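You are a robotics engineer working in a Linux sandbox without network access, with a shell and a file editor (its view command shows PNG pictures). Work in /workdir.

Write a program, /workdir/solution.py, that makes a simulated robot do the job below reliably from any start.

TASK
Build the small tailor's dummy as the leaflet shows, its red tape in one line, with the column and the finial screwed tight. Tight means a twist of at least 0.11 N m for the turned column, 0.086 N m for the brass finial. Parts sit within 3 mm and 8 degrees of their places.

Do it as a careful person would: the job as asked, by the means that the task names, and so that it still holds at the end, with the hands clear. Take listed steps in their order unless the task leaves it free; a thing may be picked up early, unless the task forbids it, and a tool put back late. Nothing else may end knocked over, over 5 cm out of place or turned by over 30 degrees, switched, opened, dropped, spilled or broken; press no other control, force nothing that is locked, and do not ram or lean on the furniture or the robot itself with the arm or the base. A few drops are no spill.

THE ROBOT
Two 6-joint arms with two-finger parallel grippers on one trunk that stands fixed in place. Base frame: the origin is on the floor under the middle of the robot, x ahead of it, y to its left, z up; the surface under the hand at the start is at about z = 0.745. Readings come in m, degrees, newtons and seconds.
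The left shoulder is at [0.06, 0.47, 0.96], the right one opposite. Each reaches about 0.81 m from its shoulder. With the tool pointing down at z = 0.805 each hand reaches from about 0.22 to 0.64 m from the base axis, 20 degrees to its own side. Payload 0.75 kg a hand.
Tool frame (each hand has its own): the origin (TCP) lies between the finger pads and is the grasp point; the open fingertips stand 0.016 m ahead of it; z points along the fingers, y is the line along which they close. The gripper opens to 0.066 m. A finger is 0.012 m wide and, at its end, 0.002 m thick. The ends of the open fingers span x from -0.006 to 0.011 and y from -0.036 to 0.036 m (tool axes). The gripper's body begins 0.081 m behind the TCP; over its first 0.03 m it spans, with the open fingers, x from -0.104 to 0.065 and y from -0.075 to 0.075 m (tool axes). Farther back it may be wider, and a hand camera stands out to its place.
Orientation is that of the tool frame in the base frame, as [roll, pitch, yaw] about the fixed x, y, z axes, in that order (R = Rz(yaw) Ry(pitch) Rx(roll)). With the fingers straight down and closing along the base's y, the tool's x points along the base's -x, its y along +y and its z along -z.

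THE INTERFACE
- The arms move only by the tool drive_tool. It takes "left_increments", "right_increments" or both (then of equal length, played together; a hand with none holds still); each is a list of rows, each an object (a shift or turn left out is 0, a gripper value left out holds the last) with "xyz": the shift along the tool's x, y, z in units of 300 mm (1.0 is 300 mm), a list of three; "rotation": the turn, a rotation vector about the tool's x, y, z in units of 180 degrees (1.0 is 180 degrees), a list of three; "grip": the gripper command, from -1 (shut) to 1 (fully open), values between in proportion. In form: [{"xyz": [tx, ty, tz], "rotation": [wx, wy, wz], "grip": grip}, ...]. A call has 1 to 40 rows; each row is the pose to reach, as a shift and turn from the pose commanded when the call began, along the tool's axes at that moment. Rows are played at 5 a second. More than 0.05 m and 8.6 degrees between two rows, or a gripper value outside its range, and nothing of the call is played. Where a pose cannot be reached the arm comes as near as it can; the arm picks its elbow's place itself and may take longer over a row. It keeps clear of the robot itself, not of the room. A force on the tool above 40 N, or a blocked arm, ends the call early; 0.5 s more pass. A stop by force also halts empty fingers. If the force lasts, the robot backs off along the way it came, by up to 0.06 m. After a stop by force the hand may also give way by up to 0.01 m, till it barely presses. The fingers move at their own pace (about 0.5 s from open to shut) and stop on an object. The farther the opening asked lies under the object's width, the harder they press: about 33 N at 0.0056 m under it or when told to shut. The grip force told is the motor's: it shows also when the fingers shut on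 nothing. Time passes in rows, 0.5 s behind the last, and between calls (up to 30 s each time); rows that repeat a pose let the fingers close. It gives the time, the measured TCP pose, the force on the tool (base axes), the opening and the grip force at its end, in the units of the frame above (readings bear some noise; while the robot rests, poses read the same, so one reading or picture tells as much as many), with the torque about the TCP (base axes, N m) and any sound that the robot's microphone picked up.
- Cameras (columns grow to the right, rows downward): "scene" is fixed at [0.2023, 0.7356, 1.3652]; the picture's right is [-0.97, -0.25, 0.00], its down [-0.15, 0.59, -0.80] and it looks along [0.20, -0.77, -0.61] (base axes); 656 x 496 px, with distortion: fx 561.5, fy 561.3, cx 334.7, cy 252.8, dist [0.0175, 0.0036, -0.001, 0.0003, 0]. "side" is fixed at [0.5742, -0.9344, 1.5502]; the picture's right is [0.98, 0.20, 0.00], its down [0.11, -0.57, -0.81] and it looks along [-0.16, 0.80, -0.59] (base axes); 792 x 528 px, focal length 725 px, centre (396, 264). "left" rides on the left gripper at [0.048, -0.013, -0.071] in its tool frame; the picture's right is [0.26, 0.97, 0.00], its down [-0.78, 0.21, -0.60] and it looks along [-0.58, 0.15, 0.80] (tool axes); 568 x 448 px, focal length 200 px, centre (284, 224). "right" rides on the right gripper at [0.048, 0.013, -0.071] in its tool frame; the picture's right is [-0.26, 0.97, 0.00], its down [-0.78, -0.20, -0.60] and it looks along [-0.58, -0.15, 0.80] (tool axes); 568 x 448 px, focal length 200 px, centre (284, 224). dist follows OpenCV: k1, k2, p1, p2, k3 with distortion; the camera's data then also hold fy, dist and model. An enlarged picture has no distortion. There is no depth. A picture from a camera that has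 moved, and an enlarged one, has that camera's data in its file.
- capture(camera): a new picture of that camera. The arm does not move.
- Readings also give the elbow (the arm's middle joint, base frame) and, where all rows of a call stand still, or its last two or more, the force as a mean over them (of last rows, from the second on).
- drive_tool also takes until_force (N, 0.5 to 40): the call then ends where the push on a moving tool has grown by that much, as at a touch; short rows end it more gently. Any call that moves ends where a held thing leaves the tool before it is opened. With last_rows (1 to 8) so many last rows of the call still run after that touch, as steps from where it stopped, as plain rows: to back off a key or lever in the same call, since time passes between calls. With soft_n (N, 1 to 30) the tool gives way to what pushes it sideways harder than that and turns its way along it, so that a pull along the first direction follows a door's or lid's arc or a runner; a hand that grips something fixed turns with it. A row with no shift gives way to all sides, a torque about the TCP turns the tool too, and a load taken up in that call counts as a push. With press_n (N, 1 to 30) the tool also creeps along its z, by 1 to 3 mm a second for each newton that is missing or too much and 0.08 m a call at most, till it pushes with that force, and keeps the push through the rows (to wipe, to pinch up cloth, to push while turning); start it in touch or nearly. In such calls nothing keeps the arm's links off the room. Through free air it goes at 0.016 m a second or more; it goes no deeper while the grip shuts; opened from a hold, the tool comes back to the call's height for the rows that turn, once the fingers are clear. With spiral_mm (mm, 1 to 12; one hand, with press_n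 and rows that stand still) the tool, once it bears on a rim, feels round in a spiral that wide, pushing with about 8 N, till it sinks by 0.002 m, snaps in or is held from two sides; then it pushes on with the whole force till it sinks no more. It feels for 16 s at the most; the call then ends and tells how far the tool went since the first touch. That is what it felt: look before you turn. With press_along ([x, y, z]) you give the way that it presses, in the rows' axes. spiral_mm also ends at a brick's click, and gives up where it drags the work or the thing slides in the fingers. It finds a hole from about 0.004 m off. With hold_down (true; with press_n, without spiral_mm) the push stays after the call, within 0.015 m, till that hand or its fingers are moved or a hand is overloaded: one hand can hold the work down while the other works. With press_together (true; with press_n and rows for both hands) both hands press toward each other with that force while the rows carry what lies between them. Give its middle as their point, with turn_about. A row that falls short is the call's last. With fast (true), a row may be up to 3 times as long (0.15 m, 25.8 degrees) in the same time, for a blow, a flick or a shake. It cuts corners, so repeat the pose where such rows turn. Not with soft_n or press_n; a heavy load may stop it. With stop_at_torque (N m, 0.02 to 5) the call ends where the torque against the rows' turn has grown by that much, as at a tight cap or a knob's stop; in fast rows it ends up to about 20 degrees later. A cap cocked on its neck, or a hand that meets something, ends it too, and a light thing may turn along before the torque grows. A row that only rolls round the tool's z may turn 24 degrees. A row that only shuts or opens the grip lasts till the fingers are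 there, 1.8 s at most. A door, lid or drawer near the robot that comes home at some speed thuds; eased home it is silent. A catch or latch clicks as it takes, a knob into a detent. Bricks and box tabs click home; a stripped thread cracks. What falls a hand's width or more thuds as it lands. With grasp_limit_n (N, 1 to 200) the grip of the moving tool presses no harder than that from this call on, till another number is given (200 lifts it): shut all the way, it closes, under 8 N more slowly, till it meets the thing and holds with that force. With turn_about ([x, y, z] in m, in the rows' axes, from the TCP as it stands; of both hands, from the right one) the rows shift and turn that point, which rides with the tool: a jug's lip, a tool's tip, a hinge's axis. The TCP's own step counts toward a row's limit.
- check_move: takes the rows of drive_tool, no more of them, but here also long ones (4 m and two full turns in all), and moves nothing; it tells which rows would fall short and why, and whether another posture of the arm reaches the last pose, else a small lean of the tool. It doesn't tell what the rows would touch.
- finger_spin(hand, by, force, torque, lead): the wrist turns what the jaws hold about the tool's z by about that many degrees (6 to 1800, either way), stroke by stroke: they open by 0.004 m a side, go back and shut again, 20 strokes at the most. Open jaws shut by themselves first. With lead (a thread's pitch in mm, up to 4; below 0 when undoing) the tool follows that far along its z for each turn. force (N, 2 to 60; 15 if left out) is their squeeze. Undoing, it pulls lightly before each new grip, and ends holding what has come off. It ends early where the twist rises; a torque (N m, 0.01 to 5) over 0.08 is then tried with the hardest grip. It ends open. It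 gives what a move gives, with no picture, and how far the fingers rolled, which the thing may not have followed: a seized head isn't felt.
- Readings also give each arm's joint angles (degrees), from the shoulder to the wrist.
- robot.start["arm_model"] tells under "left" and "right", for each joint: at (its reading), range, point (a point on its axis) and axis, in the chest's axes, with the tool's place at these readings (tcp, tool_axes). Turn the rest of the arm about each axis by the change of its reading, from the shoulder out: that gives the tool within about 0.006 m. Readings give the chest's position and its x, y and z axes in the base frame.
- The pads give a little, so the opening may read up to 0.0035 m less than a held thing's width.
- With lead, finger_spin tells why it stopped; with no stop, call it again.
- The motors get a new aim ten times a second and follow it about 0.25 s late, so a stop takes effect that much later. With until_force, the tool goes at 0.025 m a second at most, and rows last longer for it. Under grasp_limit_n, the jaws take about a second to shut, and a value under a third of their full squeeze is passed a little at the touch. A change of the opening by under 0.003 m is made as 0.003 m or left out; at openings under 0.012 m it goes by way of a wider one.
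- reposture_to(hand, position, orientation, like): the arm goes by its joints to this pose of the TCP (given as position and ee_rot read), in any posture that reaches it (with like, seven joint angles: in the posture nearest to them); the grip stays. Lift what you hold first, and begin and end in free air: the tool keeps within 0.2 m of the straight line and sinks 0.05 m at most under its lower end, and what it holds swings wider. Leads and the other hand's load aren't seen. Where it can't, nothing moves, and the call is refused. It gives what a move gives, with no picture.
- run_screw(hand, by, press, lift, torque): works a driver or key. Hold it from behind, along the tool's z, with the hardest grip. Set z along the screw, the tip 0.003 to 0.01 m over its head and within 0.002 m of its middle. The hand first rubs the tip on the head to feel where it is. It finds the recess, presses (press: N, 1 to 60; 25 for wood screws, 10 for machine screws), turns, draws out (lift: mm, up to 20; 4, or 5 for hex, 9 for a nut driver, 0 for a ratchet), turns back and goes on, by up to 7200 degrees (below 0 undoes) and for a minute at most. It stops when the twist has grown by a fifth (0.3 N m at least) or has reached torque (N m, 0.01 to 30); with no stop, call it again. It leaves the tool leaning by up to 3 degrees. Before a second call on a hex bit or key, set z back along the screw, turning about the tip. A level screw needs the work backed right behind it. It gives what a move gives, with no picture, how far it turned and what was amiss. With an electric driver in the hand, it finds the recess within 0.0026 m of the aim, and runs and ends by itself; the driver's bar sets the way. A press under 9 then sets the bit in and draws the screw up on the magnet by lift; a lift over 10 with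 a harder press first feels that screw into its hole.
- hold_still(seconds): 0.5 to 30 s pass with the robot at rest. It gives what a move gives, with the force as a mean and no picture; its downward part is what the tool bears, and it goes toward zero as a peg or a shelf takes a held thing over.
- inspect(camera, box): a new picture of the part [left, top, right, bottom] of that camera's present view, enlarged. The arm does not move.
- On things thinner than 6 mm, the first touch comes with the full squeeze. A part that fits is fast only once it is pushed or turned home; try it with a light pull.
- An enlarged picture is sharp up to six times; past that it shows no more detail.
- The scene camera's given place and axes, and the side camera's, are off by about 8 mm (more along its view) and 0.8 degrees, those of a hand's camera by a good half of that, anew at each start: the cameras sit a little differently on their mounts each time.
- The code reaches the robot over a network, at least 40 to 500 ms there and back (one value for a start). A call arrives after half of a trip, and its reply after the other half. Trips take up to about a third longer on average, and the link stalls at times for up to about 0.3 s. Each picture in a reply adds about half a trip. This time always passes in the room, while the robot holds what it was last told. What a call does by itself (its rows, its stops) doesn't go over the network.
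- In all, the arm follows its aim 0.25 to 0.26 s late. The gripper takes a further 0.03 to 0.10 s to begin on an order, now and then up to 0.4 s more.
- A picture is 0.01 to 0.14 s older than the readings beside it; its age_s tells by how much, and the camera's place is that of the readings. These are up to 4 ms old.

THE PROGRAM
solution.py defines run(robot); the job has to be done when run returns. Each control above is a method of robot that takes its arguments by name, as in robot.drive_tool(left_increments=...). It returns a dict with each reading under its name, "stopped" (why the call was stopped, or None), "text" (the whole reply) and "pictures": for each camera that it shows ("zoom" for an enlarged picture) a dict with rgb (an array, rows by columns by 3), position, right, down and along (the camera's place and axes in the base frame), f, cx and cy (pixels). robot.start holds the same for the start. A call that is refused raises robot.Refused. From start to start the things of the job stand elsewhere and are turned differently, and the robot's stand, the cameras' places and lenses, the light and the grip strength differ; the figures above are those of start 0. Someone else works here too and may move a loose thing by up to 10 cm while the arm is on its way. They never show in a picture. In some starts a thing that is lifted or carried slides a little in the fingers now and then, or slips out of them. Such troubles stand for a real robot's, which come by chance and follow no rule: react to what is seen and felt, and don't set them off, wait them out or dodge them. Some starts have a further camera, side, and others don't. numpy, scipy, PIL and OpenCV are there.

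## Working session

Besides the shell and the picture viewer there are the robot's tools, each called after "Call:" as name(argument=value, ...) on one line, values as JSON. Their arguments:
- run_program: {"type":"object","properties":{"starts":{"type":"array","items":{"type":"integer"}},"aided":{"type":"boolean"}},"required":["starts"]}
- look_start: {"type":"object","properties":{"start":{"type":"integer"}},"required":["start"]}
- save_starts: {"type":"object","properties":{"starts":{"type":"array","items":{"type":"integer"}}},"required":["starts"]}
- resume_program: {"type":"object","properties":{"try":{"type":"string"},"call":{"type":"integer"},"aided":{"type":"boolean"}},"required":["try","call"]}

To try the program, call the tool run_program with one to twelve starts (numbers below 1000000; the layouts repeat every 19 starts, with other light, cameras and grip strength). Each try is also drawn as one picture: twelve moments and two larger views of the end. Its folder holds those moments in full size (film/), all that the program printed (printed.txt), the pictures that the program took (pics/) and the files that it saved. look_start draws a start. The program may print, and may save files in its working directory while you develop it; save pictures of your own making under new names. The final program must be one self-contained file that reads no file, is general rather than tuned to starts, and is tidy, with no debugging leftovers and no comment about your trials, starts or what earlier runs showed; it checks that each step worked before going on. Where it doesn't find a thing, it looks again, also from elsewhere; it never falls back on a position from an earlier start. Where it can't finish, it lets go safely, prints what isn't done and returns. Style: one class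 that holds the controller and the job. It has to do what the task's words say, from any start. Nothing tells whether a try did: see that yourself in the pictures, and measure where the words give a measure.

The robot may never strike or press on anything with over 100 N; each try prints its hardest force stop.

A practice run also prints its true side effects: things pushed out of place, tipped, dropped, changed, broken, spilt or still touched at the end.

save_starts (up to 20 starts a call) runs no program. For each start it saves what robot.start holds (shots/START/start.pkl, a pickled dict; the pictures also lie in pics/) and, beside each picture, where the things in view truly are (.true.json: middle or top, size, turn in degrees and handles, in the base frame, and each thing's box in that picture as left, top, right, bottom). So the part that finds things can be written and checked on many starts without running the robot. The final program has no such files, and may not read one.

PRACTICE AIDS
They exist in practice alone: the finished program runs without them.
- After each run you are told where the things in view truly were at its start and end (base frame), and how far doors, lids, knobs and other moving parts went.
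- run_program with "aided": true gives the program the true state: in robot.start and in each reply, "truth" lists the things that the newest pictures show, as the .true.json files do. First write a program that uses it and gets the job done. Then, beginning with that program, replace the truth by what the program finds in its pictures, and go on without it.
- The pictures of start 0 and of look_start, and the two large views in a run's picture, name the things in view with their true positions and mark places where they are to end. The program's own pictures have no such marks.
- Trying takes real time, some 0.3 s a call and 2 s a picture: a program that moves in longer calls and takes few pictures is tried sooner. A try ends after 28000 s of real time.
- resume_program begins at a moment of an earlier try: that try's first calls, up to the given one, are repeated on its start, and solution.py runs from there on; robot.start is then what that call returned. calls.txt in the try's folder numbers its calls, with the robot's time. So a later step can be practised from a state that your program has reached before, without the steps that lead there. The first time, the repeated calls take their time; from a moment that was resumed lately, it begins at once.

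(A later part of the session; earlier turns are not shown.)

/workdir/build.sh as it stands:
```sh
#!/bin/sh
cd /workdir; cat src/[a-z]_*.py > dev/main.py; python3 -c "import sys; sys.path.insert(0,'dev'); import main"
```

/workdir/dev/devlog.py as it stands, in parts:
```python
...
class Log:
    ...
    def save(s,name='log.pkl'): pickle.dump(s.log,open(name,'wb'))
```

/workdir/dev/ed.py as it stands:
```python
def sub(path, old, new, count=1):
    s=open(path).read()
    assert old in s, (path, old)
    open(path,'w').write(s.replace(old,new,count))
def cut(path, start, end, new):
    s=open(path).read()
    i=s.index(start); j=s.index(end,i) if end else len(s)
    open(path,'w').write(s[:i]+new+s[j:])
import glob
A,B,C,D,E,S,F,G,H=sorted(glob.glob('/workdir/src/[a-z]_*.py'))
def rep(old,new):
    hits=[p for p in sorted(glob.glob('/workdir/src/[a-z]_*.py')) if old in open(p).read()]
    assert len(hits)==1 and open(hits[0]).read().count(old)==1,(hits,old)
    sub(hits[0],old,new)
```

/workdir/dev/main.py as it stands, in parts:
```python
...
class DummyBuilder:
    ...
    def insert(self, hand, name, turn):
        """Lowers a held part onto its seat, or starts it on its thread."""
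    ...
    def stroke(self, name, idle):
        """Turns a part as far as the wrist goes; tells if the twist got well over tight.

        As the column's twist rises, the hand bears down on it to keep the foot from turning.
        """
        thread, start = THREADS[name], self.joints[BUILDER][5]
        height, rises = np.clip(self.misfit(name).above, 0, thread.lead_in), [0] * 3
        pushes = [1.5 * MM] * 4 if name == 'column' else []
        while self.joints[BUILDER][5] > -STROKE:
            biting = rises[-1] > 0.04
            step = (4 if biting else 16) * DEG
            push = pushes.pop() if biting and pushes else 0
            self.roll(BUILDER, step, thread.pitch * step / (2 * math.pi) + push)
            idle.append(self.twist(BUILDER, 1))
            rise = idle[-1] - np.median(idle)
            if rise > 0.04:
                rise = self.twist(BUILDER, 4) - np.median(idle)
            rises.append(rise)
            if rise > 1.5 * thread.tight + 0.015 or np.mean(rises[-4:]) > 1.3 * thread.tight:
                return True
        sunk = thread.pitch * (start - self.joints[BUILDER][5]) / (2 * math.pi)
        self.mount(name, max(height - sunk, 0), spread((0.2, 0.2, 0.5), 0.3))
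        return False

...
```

```bash
cd /workdir && python - <<'EOF'
import sys; sys.path.insert(0,'dev')
from ed import *
rep('''            biting = rises[-1] > 0.04''','''            biting = max(rises[-2:]) > 0.04''')
EOF
./build.sh; export OMP_NUM_THREADS=1; (python dev/dry.py 0 1 2 3 4 5 6 7 8 9 > /tmp/d1.txt 2>&1 &  python dev/dry.py 10 11 12 13 14 15 16 17 18 > /tmp/d2.txt 2>&1; wait); cat /tmp/d1.txt /tmp/d2.txt | grep -v "^The dummy is built" | cut -c1-200; awk 'length>100' dev/main.py; diff dev/final_054.py dev/main.py
```

```text
0 8s sim 657 col:r15>(27,0) nec:r-15>(29,-6) fin:l-15>(43,14) col:l0 col:l-15 hip:l15 wai:l0 che:r-30 sho:l0 nec:l0 dis:l0 fin:l0
1 5s sim 664 [y0.8] foo:l-15>(33,12) col:r-30>(27,2) hip:l42>(43,34) col:l0 col:l0 hip:l0 wai:l0 che:r-30 sho:l-15 nec:l0 dis:l-30 fin:l0
2 6s sim 676 [y1.0] foo:l0>(37,16) col:r30>(31,4) nec:r15>(27,10) col:l0 col:l0 hip:r-42 wai:l0 che:l-30 sho:l0 nec:l0 dis:l-15 fin:l0
3 5s sim 693 col:l-15>(32,1) col:l-30>(29,4) nec:l-42>(43,14) col:l0 col:l0 hip:l-15 wai:l0 che:l-30 sho:l0 nec:l15 dis:l15 fin:l0
4 7s sim 745 col:l0>(27,16) fin:l0>(35,6) [y0.7] foo:l-30>(39,18) col:r-30>(27,4) hip:r-15>(45,4) che:r0>(37,-1) col:l0 col:l0 hip:l-15 wai:l0 che:l-15 sho:l0 nec:l0 dis:l0 fin:l0
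5 5s sim 610 col:l15>(37,32) col:l0 col:l-15 hip:r-30 wai:l0 che:l-15 sho:l0 nec:l0 dis:l0 fin:l0
6 8s sim 707 [y1.0] foo:l0>(35,14) col:r15>(27,2) hip:r0>(37,-1) fin:l0>(27,22) col:l0 col:l0 hip:l15 wai:l0 che:r-42 sho:l0 nec:r-42 dis:l0 fin:l0
7 11s sim 728 col:l0>(33,27) [y0.6] foo:l-30>(37,16) col:l15>(49,22) che:r-15>(27,0) fin:l30>(37,56) col:l0 col:l0 hip:r-42 wai:l0 che:l0 sho:l0 nec:l30 dis:l0 fin:l0
8 8s sim 637 col:l15>(47,18) col:l0 col:l0 hip:l-30 wai:l0 che:l0 sho:l0 nec:l0 dis:l30 fin:l0
9 9s sim 678 col:l15>(29,8) col:l0>(31,4) col:l-15>(30,4) col:l0 col:l0 hip:l-30 wai:l0 che:l-15 sho:l0 nec:l30 dis:l0 fin:l0
10 11s sim 714 col:l0>(35,30) fin:l0>(49,26) [y0.6] foo:l-30>(39,18) col:l15>(29,12) che:r-15>(45,4) col:l0 col:l0 hip:l0 wai:l0 che:l-15 sho:l0 nec:l0 dis:l0 fin:l0
11 9s sim 674 [y1.0] foo:l0>(33,21) col:l15>(51,26) fin:l0>(31,6) col:l0 col:l0 hip:l0 wai:l0 che:l-30 sho:l0 nec:l-30 dis:l-15 fin:l0
12 9s sim 680 col:l-30>(41,12) hip:r15>(27,10) col:l0 col:l0 hip:l0 wai:l0 che:l15 sho:l0 nec:l0 dis:l15 fin:l0
13 9s sim 680 col:r-30>(29,4) col:l0>(46,28) col:l-42>(45,26) col:l0 col:l0 hip:r-42 wai:l0 che:l0 sho:l0 nec:l15 dis:l0 fin:l0
14 10s sim 688 col:r15>(27,2) dis:l0>(27,22) [y0.9] foo:r-30>(33,12) col:l0 col:l0 hip:r-30 wai:l0 che:r-30 sho:l-15 nec:l-30 dis:l0 fin:l0
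15 8s sim 668 [y1.0] foo:l0>(30,22) col:l15>(47,24) fin:l0>(27,4) col:l0 col:l0 hip:l42 wai:l0 che:l0 sho:l0 nec:l0 dis:l15 fin:l0
16 10s sim 683 col:l0>(39,10) [y1.0] foo:l0>(33,21) col:l-30>(45,16) che:l-54>(49,26) col:l0 col:l0 hip:l0 wai:l0 che:l0 sho:l-15 nec:l30 NOWATCH dis:l0 fin:l0
17 9s sim 647 col:l30>(45,16) nec:l-30>(49,22) fin:l-15>(43,34) col:l0 col:l-15 hip:r-30 wai:l0 che:r-30 sho:l-15 nec:l0 dis:l0 fin:l0
18 5s sim 656 [y1.0] foo:l0>(35,20) col:r15>(31,4) col:l0 col:l0 hip:l-30 wai:l0 che:l0 sho:l0 nec:l0 dis:l30 fin:l0
532a533,544
> def canted(name, pose, grasp, angle):
>     """A grasp turned either way about the axis of a round part that lies, if the table allows."""
>     if SHAPES[name].tenon is None and not upright(pose) and not upside_down(pose):
>         shallow = inverse(pose) @ shift(z=2.5 * MM) @ pose @ grasp.tool
>         aside = np.array([0, grasp.opening / 2, 0])
>         for side in (1, -1):
>             tool = frame(rot_z(side * angle)) @ shallow
>             pads = apply(pose @ tool, np.vstack([PAD + aside, PAD - aside]))
>             if pads[:, 2].min() > TABLE_Z + 2 * MM:
>                 yield SimpleNamespace(**{**vars(grasp), 'tool': tool})
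> 
> 
808c820,821
< TILTS = (0, 15, -15, 30, -30, 42, -42, 54, -54)
---
> # How far a grasp may lean, in degrees: about the jaws' line and, if need be, sideways.
> TILTS, CANTS = (0, 15, -15, 30, -30, 42, -42, 54, -54), (0, 12, 22, 32, 42)
978a992,995
>     def holds(self, hand, width):
>         """Whether the fingers have shut on a thing of this width, the pads' give allowed for."""
>         return -5 * MM < self.gap(hand) - width < 3 * MM
> 
1267c1284,1287
<         """The least distance of an arm and its load from the things around."""
---
>         """The least distance of an arm and its load from the things around.
> 
>         An overlap with the table or the robot counts for more than one with a loose thing.
>         """
1271a1292
>         least = min(least, 2.5 * least)
1445c1466,1467
<         self.leaflet, self.surveyed = apply(stands[np.argmax(votes)], BOARD), True
---
>         stand = np.average(stands, 0, np.exp((votes - votes.max()) / 6))
>         self.leaflet, self.surveyed = apply(stand, BOARD), True
1500c1522
<         return np.clip(self.setbacks - 2, 0, 5) * MM
---
>         return np.clip(self.setbacks - 2, 0, 8) * MM
1522,1523c1544,1547
<         for hand in hands:
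<             for grasp in grasps(name, pose, tilts, FINGER_ROOM - self.daring()):
---
>         level = list(grasps(name, pose, tilts, FINGER_ROOM - min(self.daring(), 5 * MM)))
>         for cant in CANTS:
>             choice = [g for grasp in level for g in canted(name, pose, grasp, cant * DEG)]
>             for hand, grasp in itertools.product(hands, choice if cant else level):
1527,1529c1551,1554
<                     grasp.hand = hand
<                     grasp.rating = ease - abs(grasp.tilt) / 50 - 0.3 * crosswise + self.whim()
<                     good.append(grasp)
---
>                     rating = ease - abs(grasp.tilt) / 50 - 0.3 * crosswise + self.whim()
>                     good.append(SimpleNamespace(**vars(grasp), hand=hand, rating=rating))
>             if good:
>                 break
1667c1692
<         for along in ways[:10]:
---
>         for along in ways[:min(3 + self.setbacks, 10)]:
1771c1796
<         if not -5 * MM < self.gap(hand) - grasp.width < 3 * MM:
---
>         if not self.holds(hand, grasp.width):
2015c2040
<         if abs(self.gap(BUILDER) - HOLDS[name][2] * MM) > 3 * MM:
---
>         if not self.holds(BUILDER, HOLDS[name][2] * MM):
2042,2043c2067,2071
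<         """Turns a part as far as the wrist goes; tells if the twist got well over tight."""
<         thread, start, step = THREADS[name], self.joints[BUILDER][5], 16 * DEG
---
>         """Turns a part as far as the wrist goes; tells if the twist got well over tight.
> 
>         As the column's twist rises, the hand bears down on it to keep the foot from turning.
>         """
>         thread, start = THREADS[name], self.joints[BUILDER][5]
2044a2073
>         pushes = [1.5 * MM] * 4 if name == 'column' else []
2046c2075,2078
<             self.roll(BUILDER, step, thread.pitch * step / (2 * math.pi))
---
>             biting = max(rises[-2:]) > 0.04
>             step = (4 if biting else 16) * DEG
>             push = pushes.pop() if biting and pushes else 0
>             self.roll(BUILDER, step, thread.pitch * step / (2 * math.pi) + push)
2054d2085
<             step = (4 if rise > 0.04 else 16) * DEG
2126a2158,2159
>         if self.built:
>             self.look_at_top(ORDER[len(self.built)], self.fixed_cameras)
2149c2182
<         """Opens a hand that is near something and draws it back."""
---
>         """Opens a hand that grips or is near something, and draws it back."""
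2155c2188,2189
<             if room < 0.012 or self.pose(hand)[2, 3] < TABLE_Z + 0.07:
---
>             grips = self.gap(hand) > 2 * MM and self.reply[hand + '_grip_force'] > 5
>             if grips or room < 0.012 or self.pose(hand)[2, 3] < TABLE_Z + 0.07:
```

```bash
cd /workdir && cp dev/main.py solution.py && cp dev/main.py dev/final_059.py && rm -rf dev/src_059 && cp -r src dev/src_059
```

```text
(no output)
```

Call:
run_program(starts=[248,249,250,251,252,253,254,255,256,257,258,259])

```text
start 248: the program ran to its end; ended at 1454 s after 1092 calls; force stops 0; side effects: none; picture: runs/059_start248/film.png
truly, at the start (base frame, m): dummy foot middle [0.43, 0.02, 0.76], turned 121.0 degrees; brass collar middle [0.452, 0.192, 0.75], turned 172.0 degrees; hip block middle [0.584, 0.027, 0.772], turned 89.0 degrees; waist block middle [0.54, 0.286, 0.77], turned -161.0 degrees; chest block middle [0.325, -0.157, 0.768], turned 159.0 degrees; shoulder block middle [0.661, 0.39, 0.771], turned -141.0 degrees; neck block middle [0.521, 0.172, 0.764], turned -78.0 degrees; neck disc middle [0.613, 0.157, 0.75], turned 43.0 degrees; turned column middle [0.498, -0.212, 0.761], turned 148.0 degrees; brass finial middle [0.394, 0.24, 0.759], turned 114.0 degrees; leaflet middle [0.815, 0.052, 0.878], turned -87.0 degrees
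truly, at the end (base frame, m): dummy foot middle [0.339, 0.124, 0.76], turned 137.0 degrees; brass collar middle [0.34, 0.124, 0.827], turned 150.0 degrees; hip block middle [0.34, 0.124, 0.86], turned -116.0 degrees; waist block middle [0.34, 0.124, 0.902], turned -116.0 degrees; chest block middle [0.337, 0.125, 0.941], turned -117.0 degrees; shoulder block middle [0.338, 0.125, 0.981], turned -117.0 degrees; neck block middle [0.339, 0.124, 1.016], turned -119.0 degrees; neck disc middle [0.339, 0.124, 1.024], turned 8.0 degrees; turned column middle [0.339, 0.124, 0.808], turned 125.0 degrees; brass finial middle [0.339, 0.124, 1.044], turned -31.0 degrees; new rubber middle [0.444, -0.84, 0.765], turned -90.0 degrees; wooden rest middle [0.444, -0.84, 0.753], turned -90.0 degrees
The dummy is built.

start 249: the program ran to its end; ended at 1429 s after 1219 calls; force stops 0; side effects: none; picture: runs/059_start249/film.png
truly, at the start (base frame, m): dummy foot middle [0.443, 0.101, 0.76], turned -55.0 degrees; brass collar middle [0.352, 0.286, 0.75], turned 114.0 degrees; hip block middle [0.457, -0.239, 0.772], turned 105.0 degrees; waist block middle [0.364, 0.426, 0.77], turned 113.0 degrees; chest block middle [0.345, -0.117, 0.768], turned -150.0 degrees; shoulder block middle [0.558, 0.395, 0.771], turned -73.0 degrees; neck block middle [0.538, -0.114, 0.764], turned 116.0 degrees; neck disc middle [0.444, 0.25, 0.75], turned 58.0 degrees; turned column middle [0.462, -0.067, 0.761], turned -113.0 degrees; brass finial middle [0.471, 0.335, 0.759], turned 8.0 degrees; leaflet middle [0.757, 0.074, 0.878], turned -92.0 degrees
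truly, at the end (base frame, m): dummy foot middle [0.378, 0.162, 0.76], turned -61.0 degrees; brass collar middle [0.378, 0.162, 0.827], turned 111.0 degrees; hip block middle [0.379, 0.162, 0.86], turned -120.0 degrees; waist block middle [0.379, 0.163, 0.902], turned -120.0 degrees; chest block middle [0.376, 0.165, 0.941], turned -120.0 degrees; shoulder block middle [0.376, 0.165, 0.981], turned -120.0 degrees; neck block middle [0.378, 0.164, 1.016], turned -122.0 degrees; neck disc middle [0.378, 0.163, 1.024], turned -169.0 degrees; turned column middle [0.378, 0.162, 0.808], turned 58.0 degrees; brass finial middle [0.378, 0.164, 1.044], turned -86.0 degrees
The dummy is built.

start 250: the program ran to its end; ended at 1396 s after 1261 calls; force stops 0; side effects: none; picture: runs/059_start250/film.png
truly, at the start (base frame, m): dummy foot middle [0.306, 0.234, 0.76], turned 102.0 degrees; brass collar middle [0.51, 0.273, 0.75], turned -149.0 degrees; hip block middle [0.556, 0.145, 0.772], turned 2.0 degrees; waist block middle [0.501, 0.402, 0.77], turned 151.0 degrees; chest block middle [0.344, -0.105, 0.768], turned -87.0 degrees; shoulder block middle [0.516, 0.553, 0.771], turned -69.0 degrees; neck block middle [0.541, -0.017, 0.764], turned 177.0 degrees; neck disc middle [0.366, 0.108, 0.75], turned 4.0 degrees; turned column middle [0.473, 0.043, 0.761], turned 18.0 degrees; brass finial middle [0.414, 0.482, 0.759], turned 141.0 degrees; leaflet middle [0.732, 0.202, 0.878], turned -86.0 degrees
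truly, at the end (base frame, m): dummy foot middle [0.304, 0.235, 0.76], turned 102.0 degrees; brass collar middle [0.304, 0.235, 0.827], turned -170.0 degrees; hip block middle [0.305, 0.235, 0.86], turned -110.0 degrees; waist block middle [0.305, 0.235, 0.902], turned -111.0 degrees; chest block middle [0.301, 0.236, 0.941], turned -111.0 degrees; shoulder block middle [0.301, 0.236, 0.981], turned -111.0 degrees; neck block middle [0.303, 0.235, 1.016], turned -112.0 degrees; neck disc middle [0.303, 0.235, 1.024], turned 46.0 degrees; turned column middle [0.304, 0.235, 0.808], turned 30.0 degrees; brass finial middle [0.303, 0.235, 1.044], turned 11.0 degrees; new rubber middle [0.394, -0.74, 0.765], turned -90.0 degrees; wooden rest middle [0.394, -0.74, 0.753], turned -90.0 degrees; clamp bar middle [0.49, -0.74, 0.751], turned -87.0 degrees
Trouble with 1 parts fitted: the left arm was stopped: stopped in row 6 (left hand): the held thing left the tool; the commanded pose is now the measured one.
Trouble with 6 parts fitted: the left arm was stopped: stopped in row 5 (left hand): the held thing left the tool; the commanded pose is now the measured one.
Trouble with 6 parts fitted: the left arm was stopped: stopped in row 6 (left hand): the held thing left the tool; the commanded pose is now the measured one.
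Trouble with 6 parts fitted: the left arm was stopped: stopped in row 5 (left hand): the held thing left the tool; the commanded pose is now the measured one.
Trouble with 9 parts fitted: the left arm was stopped: stopped in row 9 (left hand): the held thing left the tool; the commanded pose is now the measured one.
The dummy is built.

start 251: the program ran to its end; ended at 1924 s after 1294 calls; force stops 0; side effects: none; picture: runs/059_start251/film.png
truly, at the start (base frame, m): dummy foot middle [0.56, 0.078, 0.76], turned -143.0 degrees; brass collar middle [0.314, 0.168, 0.75], turned 79.0 degrees; hip block middle [0.575, -0.285, 0.772], turned -174.0 degrees; waist block middle [0.446, 0.512, 0.77], turned -21.0 degrees; chest block middle [0.411, -0.221, 0.768], turned -109.0 degrees; shoulder block middle [0.62, 0.362, 0.771], turned 104.0 degrees; neck block middle [0.294, -0.032, 0.764], turned 93.0 degrees; neck disc middle [0.485, 0.317, 0.75], turned -144.0 degrees; turned column middle [0.527, -0.097, 0.761], turned -112.0 degrees; brass finial middle [0.436, 0.066, 0.759], turned 92.0 degrees
truly, at the end (base frame, m): dummy foot middle [0.405, 0.18, 0.76], turned -135.0 degrees; brass collar middle [0.405, 0.18, 0.827], turned 86.0 degrees; hip block middle [0.406, 0.18, 0.86], turned -121.0 degrees; waist block middle [0.405, 0.18, 0.902], turned -121.0 degrees; chest block middle [0.402, 0.182, 0.941], turned -121.0 degrees; shoulder block middle [0.402, 0.182, 0.981], turned -121.0 degrees; neck block middle [0.404, 0.18, 1.016], turned -123.0 degrees; neck disc middle [0.403, 0.18, 1.024], turned 172.0 degrees; turned column middle [0.405, 0.18, 0.808], turned 40.0 degrees; brass finial middle [0.404, 0.18, 1.044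], turned 54.0 degrees; new rubber middle [0.444, -0.84, 0.765], turned -90.0 degrees; wooden rest middle [0.444, -0.84, 0.753], turned -90.0 degrees
Trouble with 1 parts fitted: the hip is not where it was.
The dummy is built.

start 252: the program ran to its end; ended at 1260 s after 1051 calls; force stops 0; side effects: none; picture: runs/059_start252/film.png
truly, at the start (base frame, m): dummy foot middle [0.351, 0.115, 0.76], turned 154.0 degrees; brass collar middle [0.508, 0.094, 0.75], turned -78.0 degrees; hip block middle [0.371, -0.263, 0.772], turned 115.0 degrees; waist block middle [0.447, 0.267, 0.77], turned 178.0 degrees; chest block middle [0.311, -0.079, 0.768], turned -13.0 degrees; shoulder block middle [0.412, 0.411, 0.771], turned -42.0 degrees; neck block middle [0.506, 0.331, 0.764], turned 135.0 degrees; neck disc middle [0.486, 0.536, 0.75], turned -16.0 degrees; turned column middle [0.335, 0.303, 0.761], turned -144.0 degrees; brass finial middle [0.313, 0.389, 0.759], turned -142.0 degrees
truly, at the end (base frame, m): dummy foot middle [0.349, 0.116, 0.76], turned 153.0 degrees; brass collar middle [0.349, 0.116, 0.827], turned -84.0 degrees; hip block middle [0.35, 0.116, 0.86], turned -119.0 degrees; waist block middle [0.35, 0.116, 0.902], turned -119.0 degrees; chest block middle [0.347, 0.118, 0.941], turned -119.0 degrees; shoulder block middle [0.348, 0.118, 0.981], turned -119.0 degrees; neck block middle [0.35, 0.117, 1.016], turned -121.0 degrees; neck disc middle [0.35, 0.116, 1.024], turned -79.0 degrees; turned column middle [0.349, 0.116, 0.808], turned -19.0 degrees; brass finial middle [0.35, 0.117, 1.044], turned 122.0 degrees; new rubber middle [0.344, -0.79, 0.765], turned -90.0 degrees; wooden rest middle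 [0.344, -0.79, 0.753], turned -90.0 degrees; clamp bar middle [0.44, -0.79, 0.751], turned -87.0 degrees
The dummy is built.

start 253: the program ran to its end; ended at 1979 s after 1403 calls; force stops 0; side effects: none; picture: runs/059_start253/film.png
truly, at the start (base frame, m): dummy foot middle [0.44, 0.057, 0.76], turned -117.0 degrees; brass collar middle [0.473, 0.329, 0.75], turned 122.0 degrees; hip block middle [0.498, -0.106, 0.772], turned 72.0 degrees; waist block middle [0.375, 0.399, 0.77], turned -130.0 degrees; chest block middle [0.387, -0.164, 0.768], turned 95.0 degrees; shoulder block middle [0.482, 0.221, 0.771], turned 153.0 degrees; neck block middle [0.324, -0.31, 0.764], turned 88.0 degrees; neck disc middle [0.312, 0.264, 0.75], turned -50.0 degrees; turned column middle [0.298, -0.09, 0.761], turned -110.0 degrees; brass finial middle [0.274, 0.169, 0.759], turned -54.0 degrees
truly, at the end (base frame, m): dummy foot middle [0.362, 0.151, 0.76], turned -119.0 degrees; brass collar middle [0.362, 0.151, 0.827], turned 151.0 degrees; hip block middle [0.362, 0.151, 0.86], turned -123.0 degrees; waist block middle [0.362, 0.152, 0.902], turned -123.0 degrees; chest block middle [0.359, 0.154, 0.941], turned -123.0 degrees; shoulder block middle [0.359, 0.154, 0.981], turned -123.0 degrees; neck block middle [0.361, 0.153, 1.016], turned -125.0 degrees; neck disc middle [0.361, 0.153, 1.024], turned 149.0 degrees; turned column middle [0.362, 0.151, 0.808], turned -46.0 degrees; brass finial middle [0.361, 0.153, 1.044], turned 140.0 degrees; new rubber middle [0.344, -0.84, 0.765], turned -90.0 degrees; wooden rest middle [0.344, -0.84, 0.753], turned -90.0 degrees; clamp bar middle [0.44, -0.84, 0.751], turned -87.0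 degrees
Trouble with 1 parts fitted: the right arm was stopped: stopped in row 12 (right hand): the held thing left the tool; the commanded pose is now the measured one.
Trouble with 1 parts fitted: the left arm was stopped: stopped in row 6 (left hand): the held thing left the tool; the commanded pose is now the measured one.
Trouble with 8 parts fitted: the disc is not where it was.
The dummy is built.

start 254: the program ran to its end; ended at 1525 s after 1255 calls; force stops 0; side effects: none; picture: runs/059_start254/film.png
truly, at the start (base frame, m): dummy foot middle [0.493, 0.039, 0.76], turned 11.0 degrees; brass collar middle [0.369, 0.24, 0.75], turned 155.0 degrees; hip block middle [0.383, -0.145, 0.772], turned -21.0 degrees; waist block middle [0.338, 0.402, 0.77], turned 16.0 degrees; chest block middle [0.533, -0.106, 0.768], turned 105.0 degrees; shoulder block middle [0.443, 0.331, 0.771], turned 89.0 degrees; neck block middle [0.307, 0.101, 0.764], turned 94.0 degrees; neck disc middle [0.436, 0.524, 0.75], turned 93.0 degrees; turned column middle [0.494, 0.224, 0.761], turned 141.0 degrees; brass finial middle [0.197, 0.505, 0.759], turned -102.0 degrees; leaflet middle [0.696, 0.171, 0.878], turned -90.0 degrees
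truly, at the end (base frame, m): dummy foot middle [0.395, 0.155, 0.76], turned -12.0 degrees; brass collar middle [0.396, 0.155, 0.827], turned 160.0 degrees; hip block middle [0.397, 0.155, 0.86], turned -120.0 degrees; waist block middle [0.397, 0.155, 0.902], turned -120.0 degrees; chest block middle [0.394, 0.157, 0.941], turned -120.0 degrees; shoulder block middle [0.395, 0.157, 0.981], turned -120.0 degrees; neck block middle [0.397, 0.155, 1.016], turned -122.0 degrees; neck disc middle [0.397, 0.156, 1.024], turned -161.0 degrees; turned column middle [0.395, 0.155, 0.808], turned -67.0 degrees; brass finial middle [0.397, 0.155, 1.044], turned 9.0 degrees; new rubber middle [0.344, -0.74, 0.765], turned -90.0 degrees; wooden rest middle [0.344, -0.74, 0.753], turned -90.0 degrees; clamp bar middle [0.44, -0.74, 0.751], turned -87.0 degrees
Trouble with 4 parts fitted: the left arm was stopped: stopped in row 9 (left hand): the held thing left the tool; the commanded pose is now the measured one.
Trouble with 8 parts fitted: the left arm was stopped: stopped in row 4 (left hand): the held thing left the tool; the commanded pose is now the measured one.
The dummy is built.

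start 255: the program ran to its end; ended at 1684 s after 1002 calls; force stops 0; side effects: none; picture: runs/059_start255/film.png
truly, at the start (base frame, m): dummy foot middle [0.263, 0.228, 0.76], turned -91.0 degrees; brass collar middle [0.258, 0.376, 0.75], turned -76.0 degrees; hip block middle [0.435, -0.03, 0.772], turned -85.0 degrees; waist block middle [0.535, 0.39, 0.77], turned -83.0 degrees; chest block middle [0.24, 0.059, 0.768], turned 19.0 degrees; shoulder block middle [0.414, 0.454, 0.771], turned -20.0 degrees; neck block middle [0.455, 0.253, 0.764], turned 88.0 degrees; neck disc middle [0.217, 0.481, 0.75], turned 134.0 degrees; turned column middle [0.524, 0.152, 0.761], turned -125.0 degrees; brass finial middle [0.441, 0.377, 0.759], turned -29.0 degrees; leaflet middle [0.704, 0.132, 0.878], turned -84.0 degrees
truly, at the end (base frame, m): dummy foot middle [0.262, 0.229, 0.76], turned -91.0 degrees; brass collar middle [0.263, 0.228, 0.827], turned -65.0 degrees; hip block middle [0.264, 0.229, 0.86], turned -108.0 degrees; waist block middle [0.264, 0.229, 0.902], turned -108.0 degrees; chest block middle [0.261, 0.23, 0.941], turned -108.0 degrees; shoulder block middle [0.262, 0.23, 0.981], turned -108.0 degrees; neck block middle [0.264, 0.23, 1.016], turned -109.0 degrees; neck disc middle [0.264, 0.23, 1.024], turned 132.0 degrees; turned column middle [0.262, 0.229, 0.808], turned -102.0 degrees; brass finial middle [0.264, 0.23, 1.044], turned -123.0 degrees; new rubber middle [0.344, -0.74, 0.765], turned -90.0 degrees; wooden rest middle [0.344, -0.74, 0.753], turned -90.0 degrees; clamp bar middle [0.44, -0.74, 0.751], turned -87.0 degrees
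The dummy is built.

start 256: the program ran to its end; ended at 1648 s after 1313 calls; force stops 0; side effects: none; picture: runs/059_start256/film.png
truly, at the start (base frame, m): dummy foot middle [0.386, 0.219, 0.76], turned -81.0 degrees; brass collar middle [0.292, 0.401, 0.75], turned 96.0 degrees; hip block middle [0.387, -0.113, 0.772], turned 115.0 degrees; waist block middle [0.542, 0.546, 0.77], turned -22.0 degrees; chest block middle [0.491, 0.041, 0.768], turned -120.0 degrees; shoulder block middle [0.398, 0.375, 0.771], turned -37.0 degrees; neck block middle [0.532, 0.153, 0.764], turned 89.0 degrees; neck disc middle [0.491, 0.375, 0.75], turned 43.0 degrees; turned column middle [0.229, 0.208, 0.761], turned -137.0 degrees; brass finial middle [0.491, 0.307, 0.759], turned 83.0 degrees; leaflet middle [0.692, 0.239, 0.878], turned -92.0 degrees
truly, at the end (base frame, m): dummy foot middle [0.385, 0.22, 0.76], turned -81.0 degrees; brass collar middle [0.385, 0.22, 0.827], turned 161.0 degrees; hip block middle [0.386, 0.219, 0.86], turned -118.0 degrees; waist block middle [0.386, 0.22, 0.902], turned -118.0 degrees; chest block middle [0.382, 0.222, 0.941], turned -118.0 degrees; shoulder block middle [0.383, 0.222, 0.981], turned -118.0 degrees; neck block middle [0.384, 0.221, 1.016], turned -119.0 degrees; neck disc middle [0.385, 0.22, 1.024], turned -137.0 degrees; turned column middle [0.385, 0.22, 0.808], turned -106.0 degrees; brass finial middle [0.384, 0.221, 1.044], turned -114.0 degrees; new rubber middle [0.344, -0.74, 0.765], turned -90.0 degrees; wooden rest middle [0.344, -0.74, 0.753], turned -90.0 degrees; clamp bar middle [0.44, -0.74, 0.751], turned -87.0 degrees
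Trouble with 1 parts fitted: the left arm was stopped: stopped in row 13 (left hand): the held thing left the tool; the commanded pose is now the measured one.
Trouble with 1 parts fitted: the left arm was stopped: out of reach.
Trouble with 1 parts fitted: the left arm was stopped: stopped in row 7 (left hand): the held thing left the tool; the commanded pose is now the measured one.
Trouble with 5 parts fitted: the left arm was stopped: stopped in row 6 (left hand): the held thing left the tool; the commanded pose is now the measured one.
Trouble with 6 parts fitted: the left arm was stopped: stopped in row 6 (left hand): the held thing left the tool; the commanded pose is now the measured one.
The dummy is built.

start 257: the program ran to its end; ended at 1364 s after 1148 calls; force stops 0; side effects: none; picture: runs/059_start257/film.png
truly, at the start (base frame, m): dummy foot middle [0.511, 0.056, 0.76], turned 11.0 degrees; brass collar middle [0.376, 0.251, 0.75], turned 44.0 degrees; hip block middle [0.341, -0.006, 0.772], turned 137.0 degrees; waist block middle [0.574, 0.346, 0.77], turned -78.0 degrees; chest block middle [0.517, -0.165, 0.768], turned 142.0 degrees; shoulder block middle [0.491, 0.511, 0.771], turned 143.0 degrees; neck block middle [0.476, 0.346, 0.764], turned -160.0 degrees; neck disc middle [0.378, 0.548, 0.75], turned 138.0 degrees; turned column middle [0.301, 0.157, 0.761], turned -91.0 degrees; brass finial middle [0.397, 0.166, 0.759], turned 46.0 degrees; leaflet middle [0.768, 0.125, 0.878], turned -87.0 degrees
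truly, at the end (base frame, m): dummy foot middle [0.409, 0.171, 0.76], turned 13.0 degrees; brass collar middle [0.409, 0.171, 0.827], turned 47.0 degrees; hip block middle [0.41, 0.171, 0.86], turned -120.0 degrees; waist block middle [0.41, 0.171, 0.902], turned -120.0 degrees; chest block middle [0.407, 0.173, 0.941], turned -121.0 degrees; shoulder block middle [0.408, 0.172, 0.981], turned -121.0 degrees; neck block middle [0.41, 0.171, 1.016], turned -122.0 degrees; neck disc middle [0.409, 0.171, 1.024], turned 94.0 degrees; turned column middle [0.409, 0.171, 0.808], turned 168.0 degrees; brass finial middle [0.41, 0.171, 1.044], turned -131.0 degrees; new rubber middle [0.394, -0.84, 0.765], turned -90.0 degrees; wooden rest middle [0.394, -0.84, 0.753], turned -90.0 degrees; clamp bar middle [0.49, -0.84, 0.751], turned -87.0 degrees
The dummy is built.

start 258: the program ran to its end; ended at 1585 s after 1201 calls; force stops 0; side effects: none; picture: runs/059_start258/film.png
truly, at the start (base frame, m): dummy foot middle [0.45, 0.313, 0.76], turned -11.0 degrees; brass collar middle [0.35, 0.643, 0.75], turned 94.0 degrees; hip block middle [0.387, 0.112, 0.772], turned -105.0 degrees; waist block middle [0.268, 0.522, 0.77], turned 134.0 degrees; chest block middle [0.369, -0.112, 0.768], turned -131.0 degrees; shoulder block middle [0.478, 0.511, 0.771], turned 58.0 degrees; neck block middle [0.474, 0.009, 0.764], turned -90.0 degrees; neck disc middle [0.481, 0.167, 0.75], turned -52.0 degrees; turned column middle [0.58, 0.275, 0.761], turned 71.0 degrees; brass finial middle [0.457, 0.094, 0.759], turned 2.0 degrees; leaflet middle [0.745, 0.219, 0.878], turned -90.0 degrees
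truly, at the end (base frame, m): dummy foot middle [0.342, 0.223, 0.76], turned 1.0 degrees; brass collar middle [0.342, 0.223, 0.827], turned 23.0 degrees; hip block middle [0.342, 0.223, 0.86], turned -114.0 degrees; waist block middle [0.342, 0.223, 0.902], turned -114.0 degrees; chest block middle [0.339, 0.225, 0.941], turned -114.0 degrees; shoulder block middle [0.34, 0.225, 0.981], turned -114.0 degrees; neck block middle [0.342, 0.224, 1.016], turned -115.0 degrees; neck disc middle [0.342, 0.224, 1.024], turned 142.0 degrees; turned column middle [0.342, 0.223, 0.808], turned -92.0 degrees; brass finial middle [0.342, 0.224, 1.044], turned 1.0 degrees; new rubber middle [0.394, -0.74, 0.765], turned -90.0 degrees; wooden rest middle [0.394, -0.74, 0.753], turned -90.0 degrees; clamp bar middle [0.49, -0.74, 0.751], turned -87.0 degrees
Trouble with 4 parts fitted: the waist is not where it was.
Trouble with 8 parts fitted: the left arm was stopped: stopped in row 13 (left hand): the held thing left the tool; the commanded pose is now the measured one.
The dummy is built.

start 259: the program ran to its end; ended at 1494 s after 1174 calls; force stops 0; side effects: none; picture: runs/059_start259/film.png
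truly, at the start (base frame, m): dummy foot middle [0.319, 0.247, 0.76], turned -106.0 degrees; brass collar middle [0.495, 0.303, 0.75], turned 95.0 degrees; hip block middle [0.456, -0.157, 0.772], turned -112.0 degrees; waist block middle [0.378, 0.522, 0.77], turned -73.0 degrees; chest block middle [0.331, -0.056, 0.768], turned 51.0 degrees; shoulder block middle [0.522, 0.443, 0.771], turned 24.0 degrees; neck block middle [0.353, 0.046, 0.764], turned -107.0 degrees; neck disc middle [0.473, 0.165, 0.75], turned -118.0 degrees; turned column middle [0.473, 0.071, 0.761], turned 117.0 degrees; brass finial middle [0.585, 0.213, 0.759], turned 63.0 degrees; leaflet middle [0.749, 0.175, 0.878], turned -95.0 degrees
truly, at the end (base frame, m): dummy foot middle [0.318, 0.248, 0.76], turned -108.0 degrees; brass collar middle [0.318, 0.248, 0.827], turned 70.0 degrees; hip block middle [0.319, 0.248, 0.86], turned -112.0 degrees; waist block middle [0.319, 0.248, 0.902], turned -112.0 degrees; chest block middle [0.316, 0.249, 0.941], turned -112.0 degrees; shoulder block middle [0.317, 0.249, 0.981], turned -112.0 degrees; neck block middle [0.319, 0.248, 1.016], turned -113.0 degrees; neck disc middle [0.319, 0.248, 1.024], turned -144.0 degrees; turned column middle [0.318, 0.248, 0.808], turned -82.0 degrees; brass finial middle [0.319, 0.248, 1.044], turned 20.0 degrees; new rubber middle [0.394, -0.74, 0.765], turned -90.0 degrees; wooden rest middle [0.394, -0.74, 0.753], turned -90.0 degrees; clamp bar middle [0.49, -0.74, 0.751], turned -87.0 degrees
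Trouble with 4 parts fitted: the waist is not where it was.
The dummy is built.
```

```bash
cd /workdir; ls; cmp solution.py dev/final_059.py && echo same; wc -l solution.py; python3 -m py_compile solution.py && echo compiles; grep -nE "open\(|imwrite|imread|truth|pickle|np\.save|np\.load" solution.py | head; ls -d */ | head -50
```

```text
__pycache__
build.sh
dev
last.sh
lg.sh
mont.py
pics
runs
shots
solution.py
src
start0
v
same
2223 solution.py
compiles
__pycache__/
dev/
pics/
runs/
shots/
src/
start0/
v/
```

```bash
cd /workdir; ls runs | tail -15; ls runs/$(ls runs | tail -1); cat last.sh lg.sh; cat mont.py | head -40
```

```text
056_start244
057_start244
058_start244
059_start248
059_start249
059_start250
059_start251
059_start252
059_start253
059_start254
059_start255
059_start256
059_start257
059_start258
059_start259
calls.txt
film
film.png
pics
printed.txt
solution.py
#!/bin/sh
cut -c1-${2:-260} $(ls -d /workdir/runs/* | tail -1)/printed.txt | head -${1:-20}
#!/bin/sh
# lg.sh RUN [pattern] : log without fits and twists
d=$(ls -d /workdir/runs/$1* | tail -1); grep -v -e ' fit ' -e ' twist ' $d/log.txt | cut -c1-${2:-200}
import pickle, numpy as np, cv2, json
ims=[]
for i in range(19):
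    s=pickle.load(open(f'shots/{i}/start.pkl','rb'))
    p=s['pictures']
    print(i,list(p),p['scene']['rgb'].shape,np.round(p['scene']['position'],2),p['scene']['f'],p['left']['f'],p['left']['rgb'].shape, s['chest position'], p['side']['position'] if 'side' in p else '')
    im=cv2.resize(p['scene']['rgb'],(492,372))
    cv2.putText(im,str(i),(5,25),0,0.8,(255,0,0),2)
    ims.append(im)
ims.append(ims[0]*0)
for k in range(2):
    sub=ims[k*12:(k+1)*12]
    rows=[np.hstack(sub[j:j+4]) for j in range(0,len(sub),4)]
    cv2.imwrite(f'v/m{k}.png',np.vstack(rows)[...,::-1])
for i in range(19):
    t=json.load(open(f'shots/{i}/pics/000_scene.true.json'))
    print(i)
    for o in t['things']: print('   ',o['name'],o['centre'],o['size'],o['yaw'],o['tilt'],o['foot_top_z'])
```

```bash
cd /workdir; for s in 248 249 250 251 252 253 254 255 256 257 258 259; do cmp runs/059_start$s/solution.py solution.py || echo differs $s; echo "== $s"; cut -c1-200 runs/059_start$s/printed.txt | head -30; done; ls runs/059_start248/film; python3 -c "
from PIL import Image
print(Image.open('runs/059_start248/film.png').size)"
```

```text
== 248
The dummy is built.
== 249
The dummy is built.
== 250
Trouble with 1 parts fitted: the left arm was stopped: stopped in row 6 (left hand): the held thing left the tool; the commanded pose is now the measured one.
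Trouble with 6 parts fitted: the left arm was stopped: stopped in row 5 (left hand): the held thing left the tool; the commanded pose is now the measured one.
Trouble with 6 parts fitted: the left arm was stopped: stopped in row 6 (left hand): the held thing left the tool; the commanded pose is now the measured one.
Trouble with 6 parts fitted: the left arm was stopped: stopped in row 5 (left hand): the held thing left the tool; the commanded pose is now the measured one.
Trouble with 9 parts fitted: the left arm was stopped: stopped in row 9 (left hand): the held thing left the tool; the commanded pose is now the measured one.
The dummy is built.
== 251
Trouble with 1 parts fitted: the hip is not where it was.
The dummy is built.
== 252
The dummy is built.
== 253
Trouble with 1 parts fitted: the right arm was stopped: stopped in row 12 (right hand): the held thing left the tool; the commanded pose is now the measured one.
Trouble with 1 parts fitted: the left arm was stopped: stopped in row 6 (left hand): the held thing left the tool; the commanded pose is now the measured one.
Trouble with 8 parts fitted: the disc is not where it was.
The dummy is built.
== 254
Trouble with 4 parts fitted: the left arm was stopped: stopped in row 9 (left hand): the held thing left the tool; the commanded pose is now the measured one.
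Trouble with 8 parts fitted: the left arm was stopped: stopped in row 4 (left hand): the held thing left the tool; the commanded pose is now the measured one.
The dummy is built.
== 255
The dummy is built.
== 256
Trouble with 1 parts fitted: the left arm was stopped: stopped in row 13 (left hand): the held thing left the tool; the commanded pose is now the measured one.
Trouble with 1 parts fitted: the left arm was stopped: out of reach.
Trouble with 1 parts fitted: the left arm was stopped: stopped in row 7 (left hand): the held thing left the tool; the commanded pose is now the measured one.
Trouble with 5 parts fitted: the left arm was stopped: stopped in row 6 (left hand): the held thing left the tool; the commanded pose is now the measured one.
Trouble with 6 parts fitted: the left arm was stopped: stopped in row 6 (left hand): the held thing left the tool; the commanded pose is now the measured one.
The dummy is built.
== 257
The dummy is built.
== 258
Trouble with 4 parts fitted: the waist is not where it was.
Trouble with 8 parts fitted: the left arm was stopped: stopped in row 13 (left hand): the held thing left the tool; the commanded pose is now the measured one.
The dummy is built.
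== 259
Trouble with 4 parts fitted: the waist is not where it was.
The dummy is built.
00_0s.png
01_49s.png
02_95s.png
03_137s.png
04_214s.png
05_334s.png
06_511s.png
07_665s.png
08_818s.png
09_961s.png
10_1182s.png
11_1454s.png
(1280, 1000)
```

View /workdir/runs/059_start250/film.png

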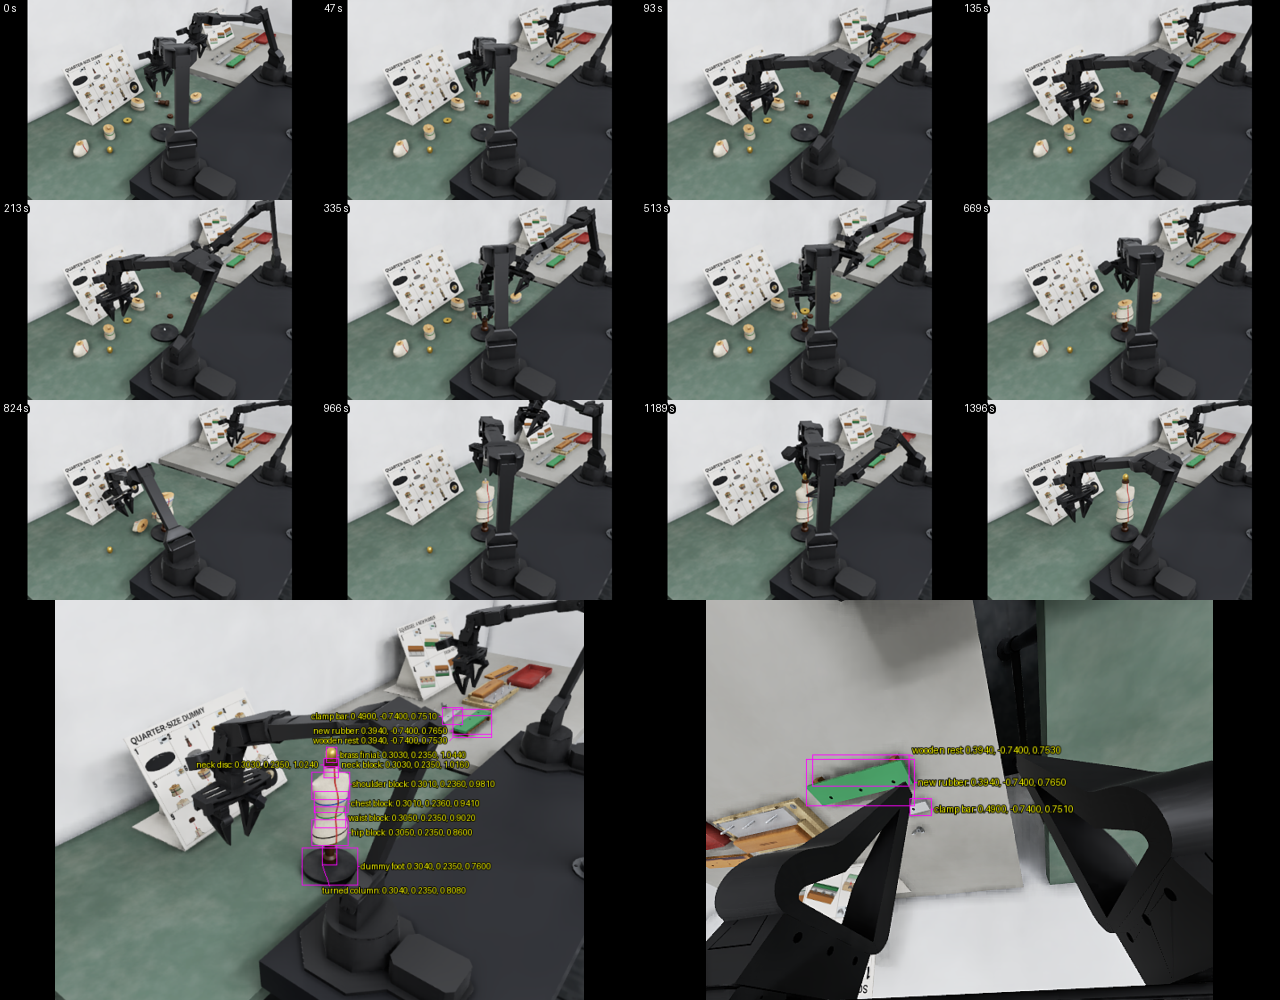

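```bash
cd /workdir; python3 -c "
from PIL import Image, ImageDraw
import glob
W,H=529,400
m=Image.new('RGB',(W*4,H*3))
for i,s in enumerate(range(248,260)):
    f=sorted(glob.glob(f'runs/059_start{s}/film/11_*.png'))[0]
    im=Image.open(f).convert('RGB').resize((W,H))
    ImageDraw.Draw(im).text((6,6),str(s),fill=(255,0,0))
    m.paste(im,((i%4)*W,(i//4)*H))
m.save('v/ends_059.png')
"
```

```text
(no output)
```

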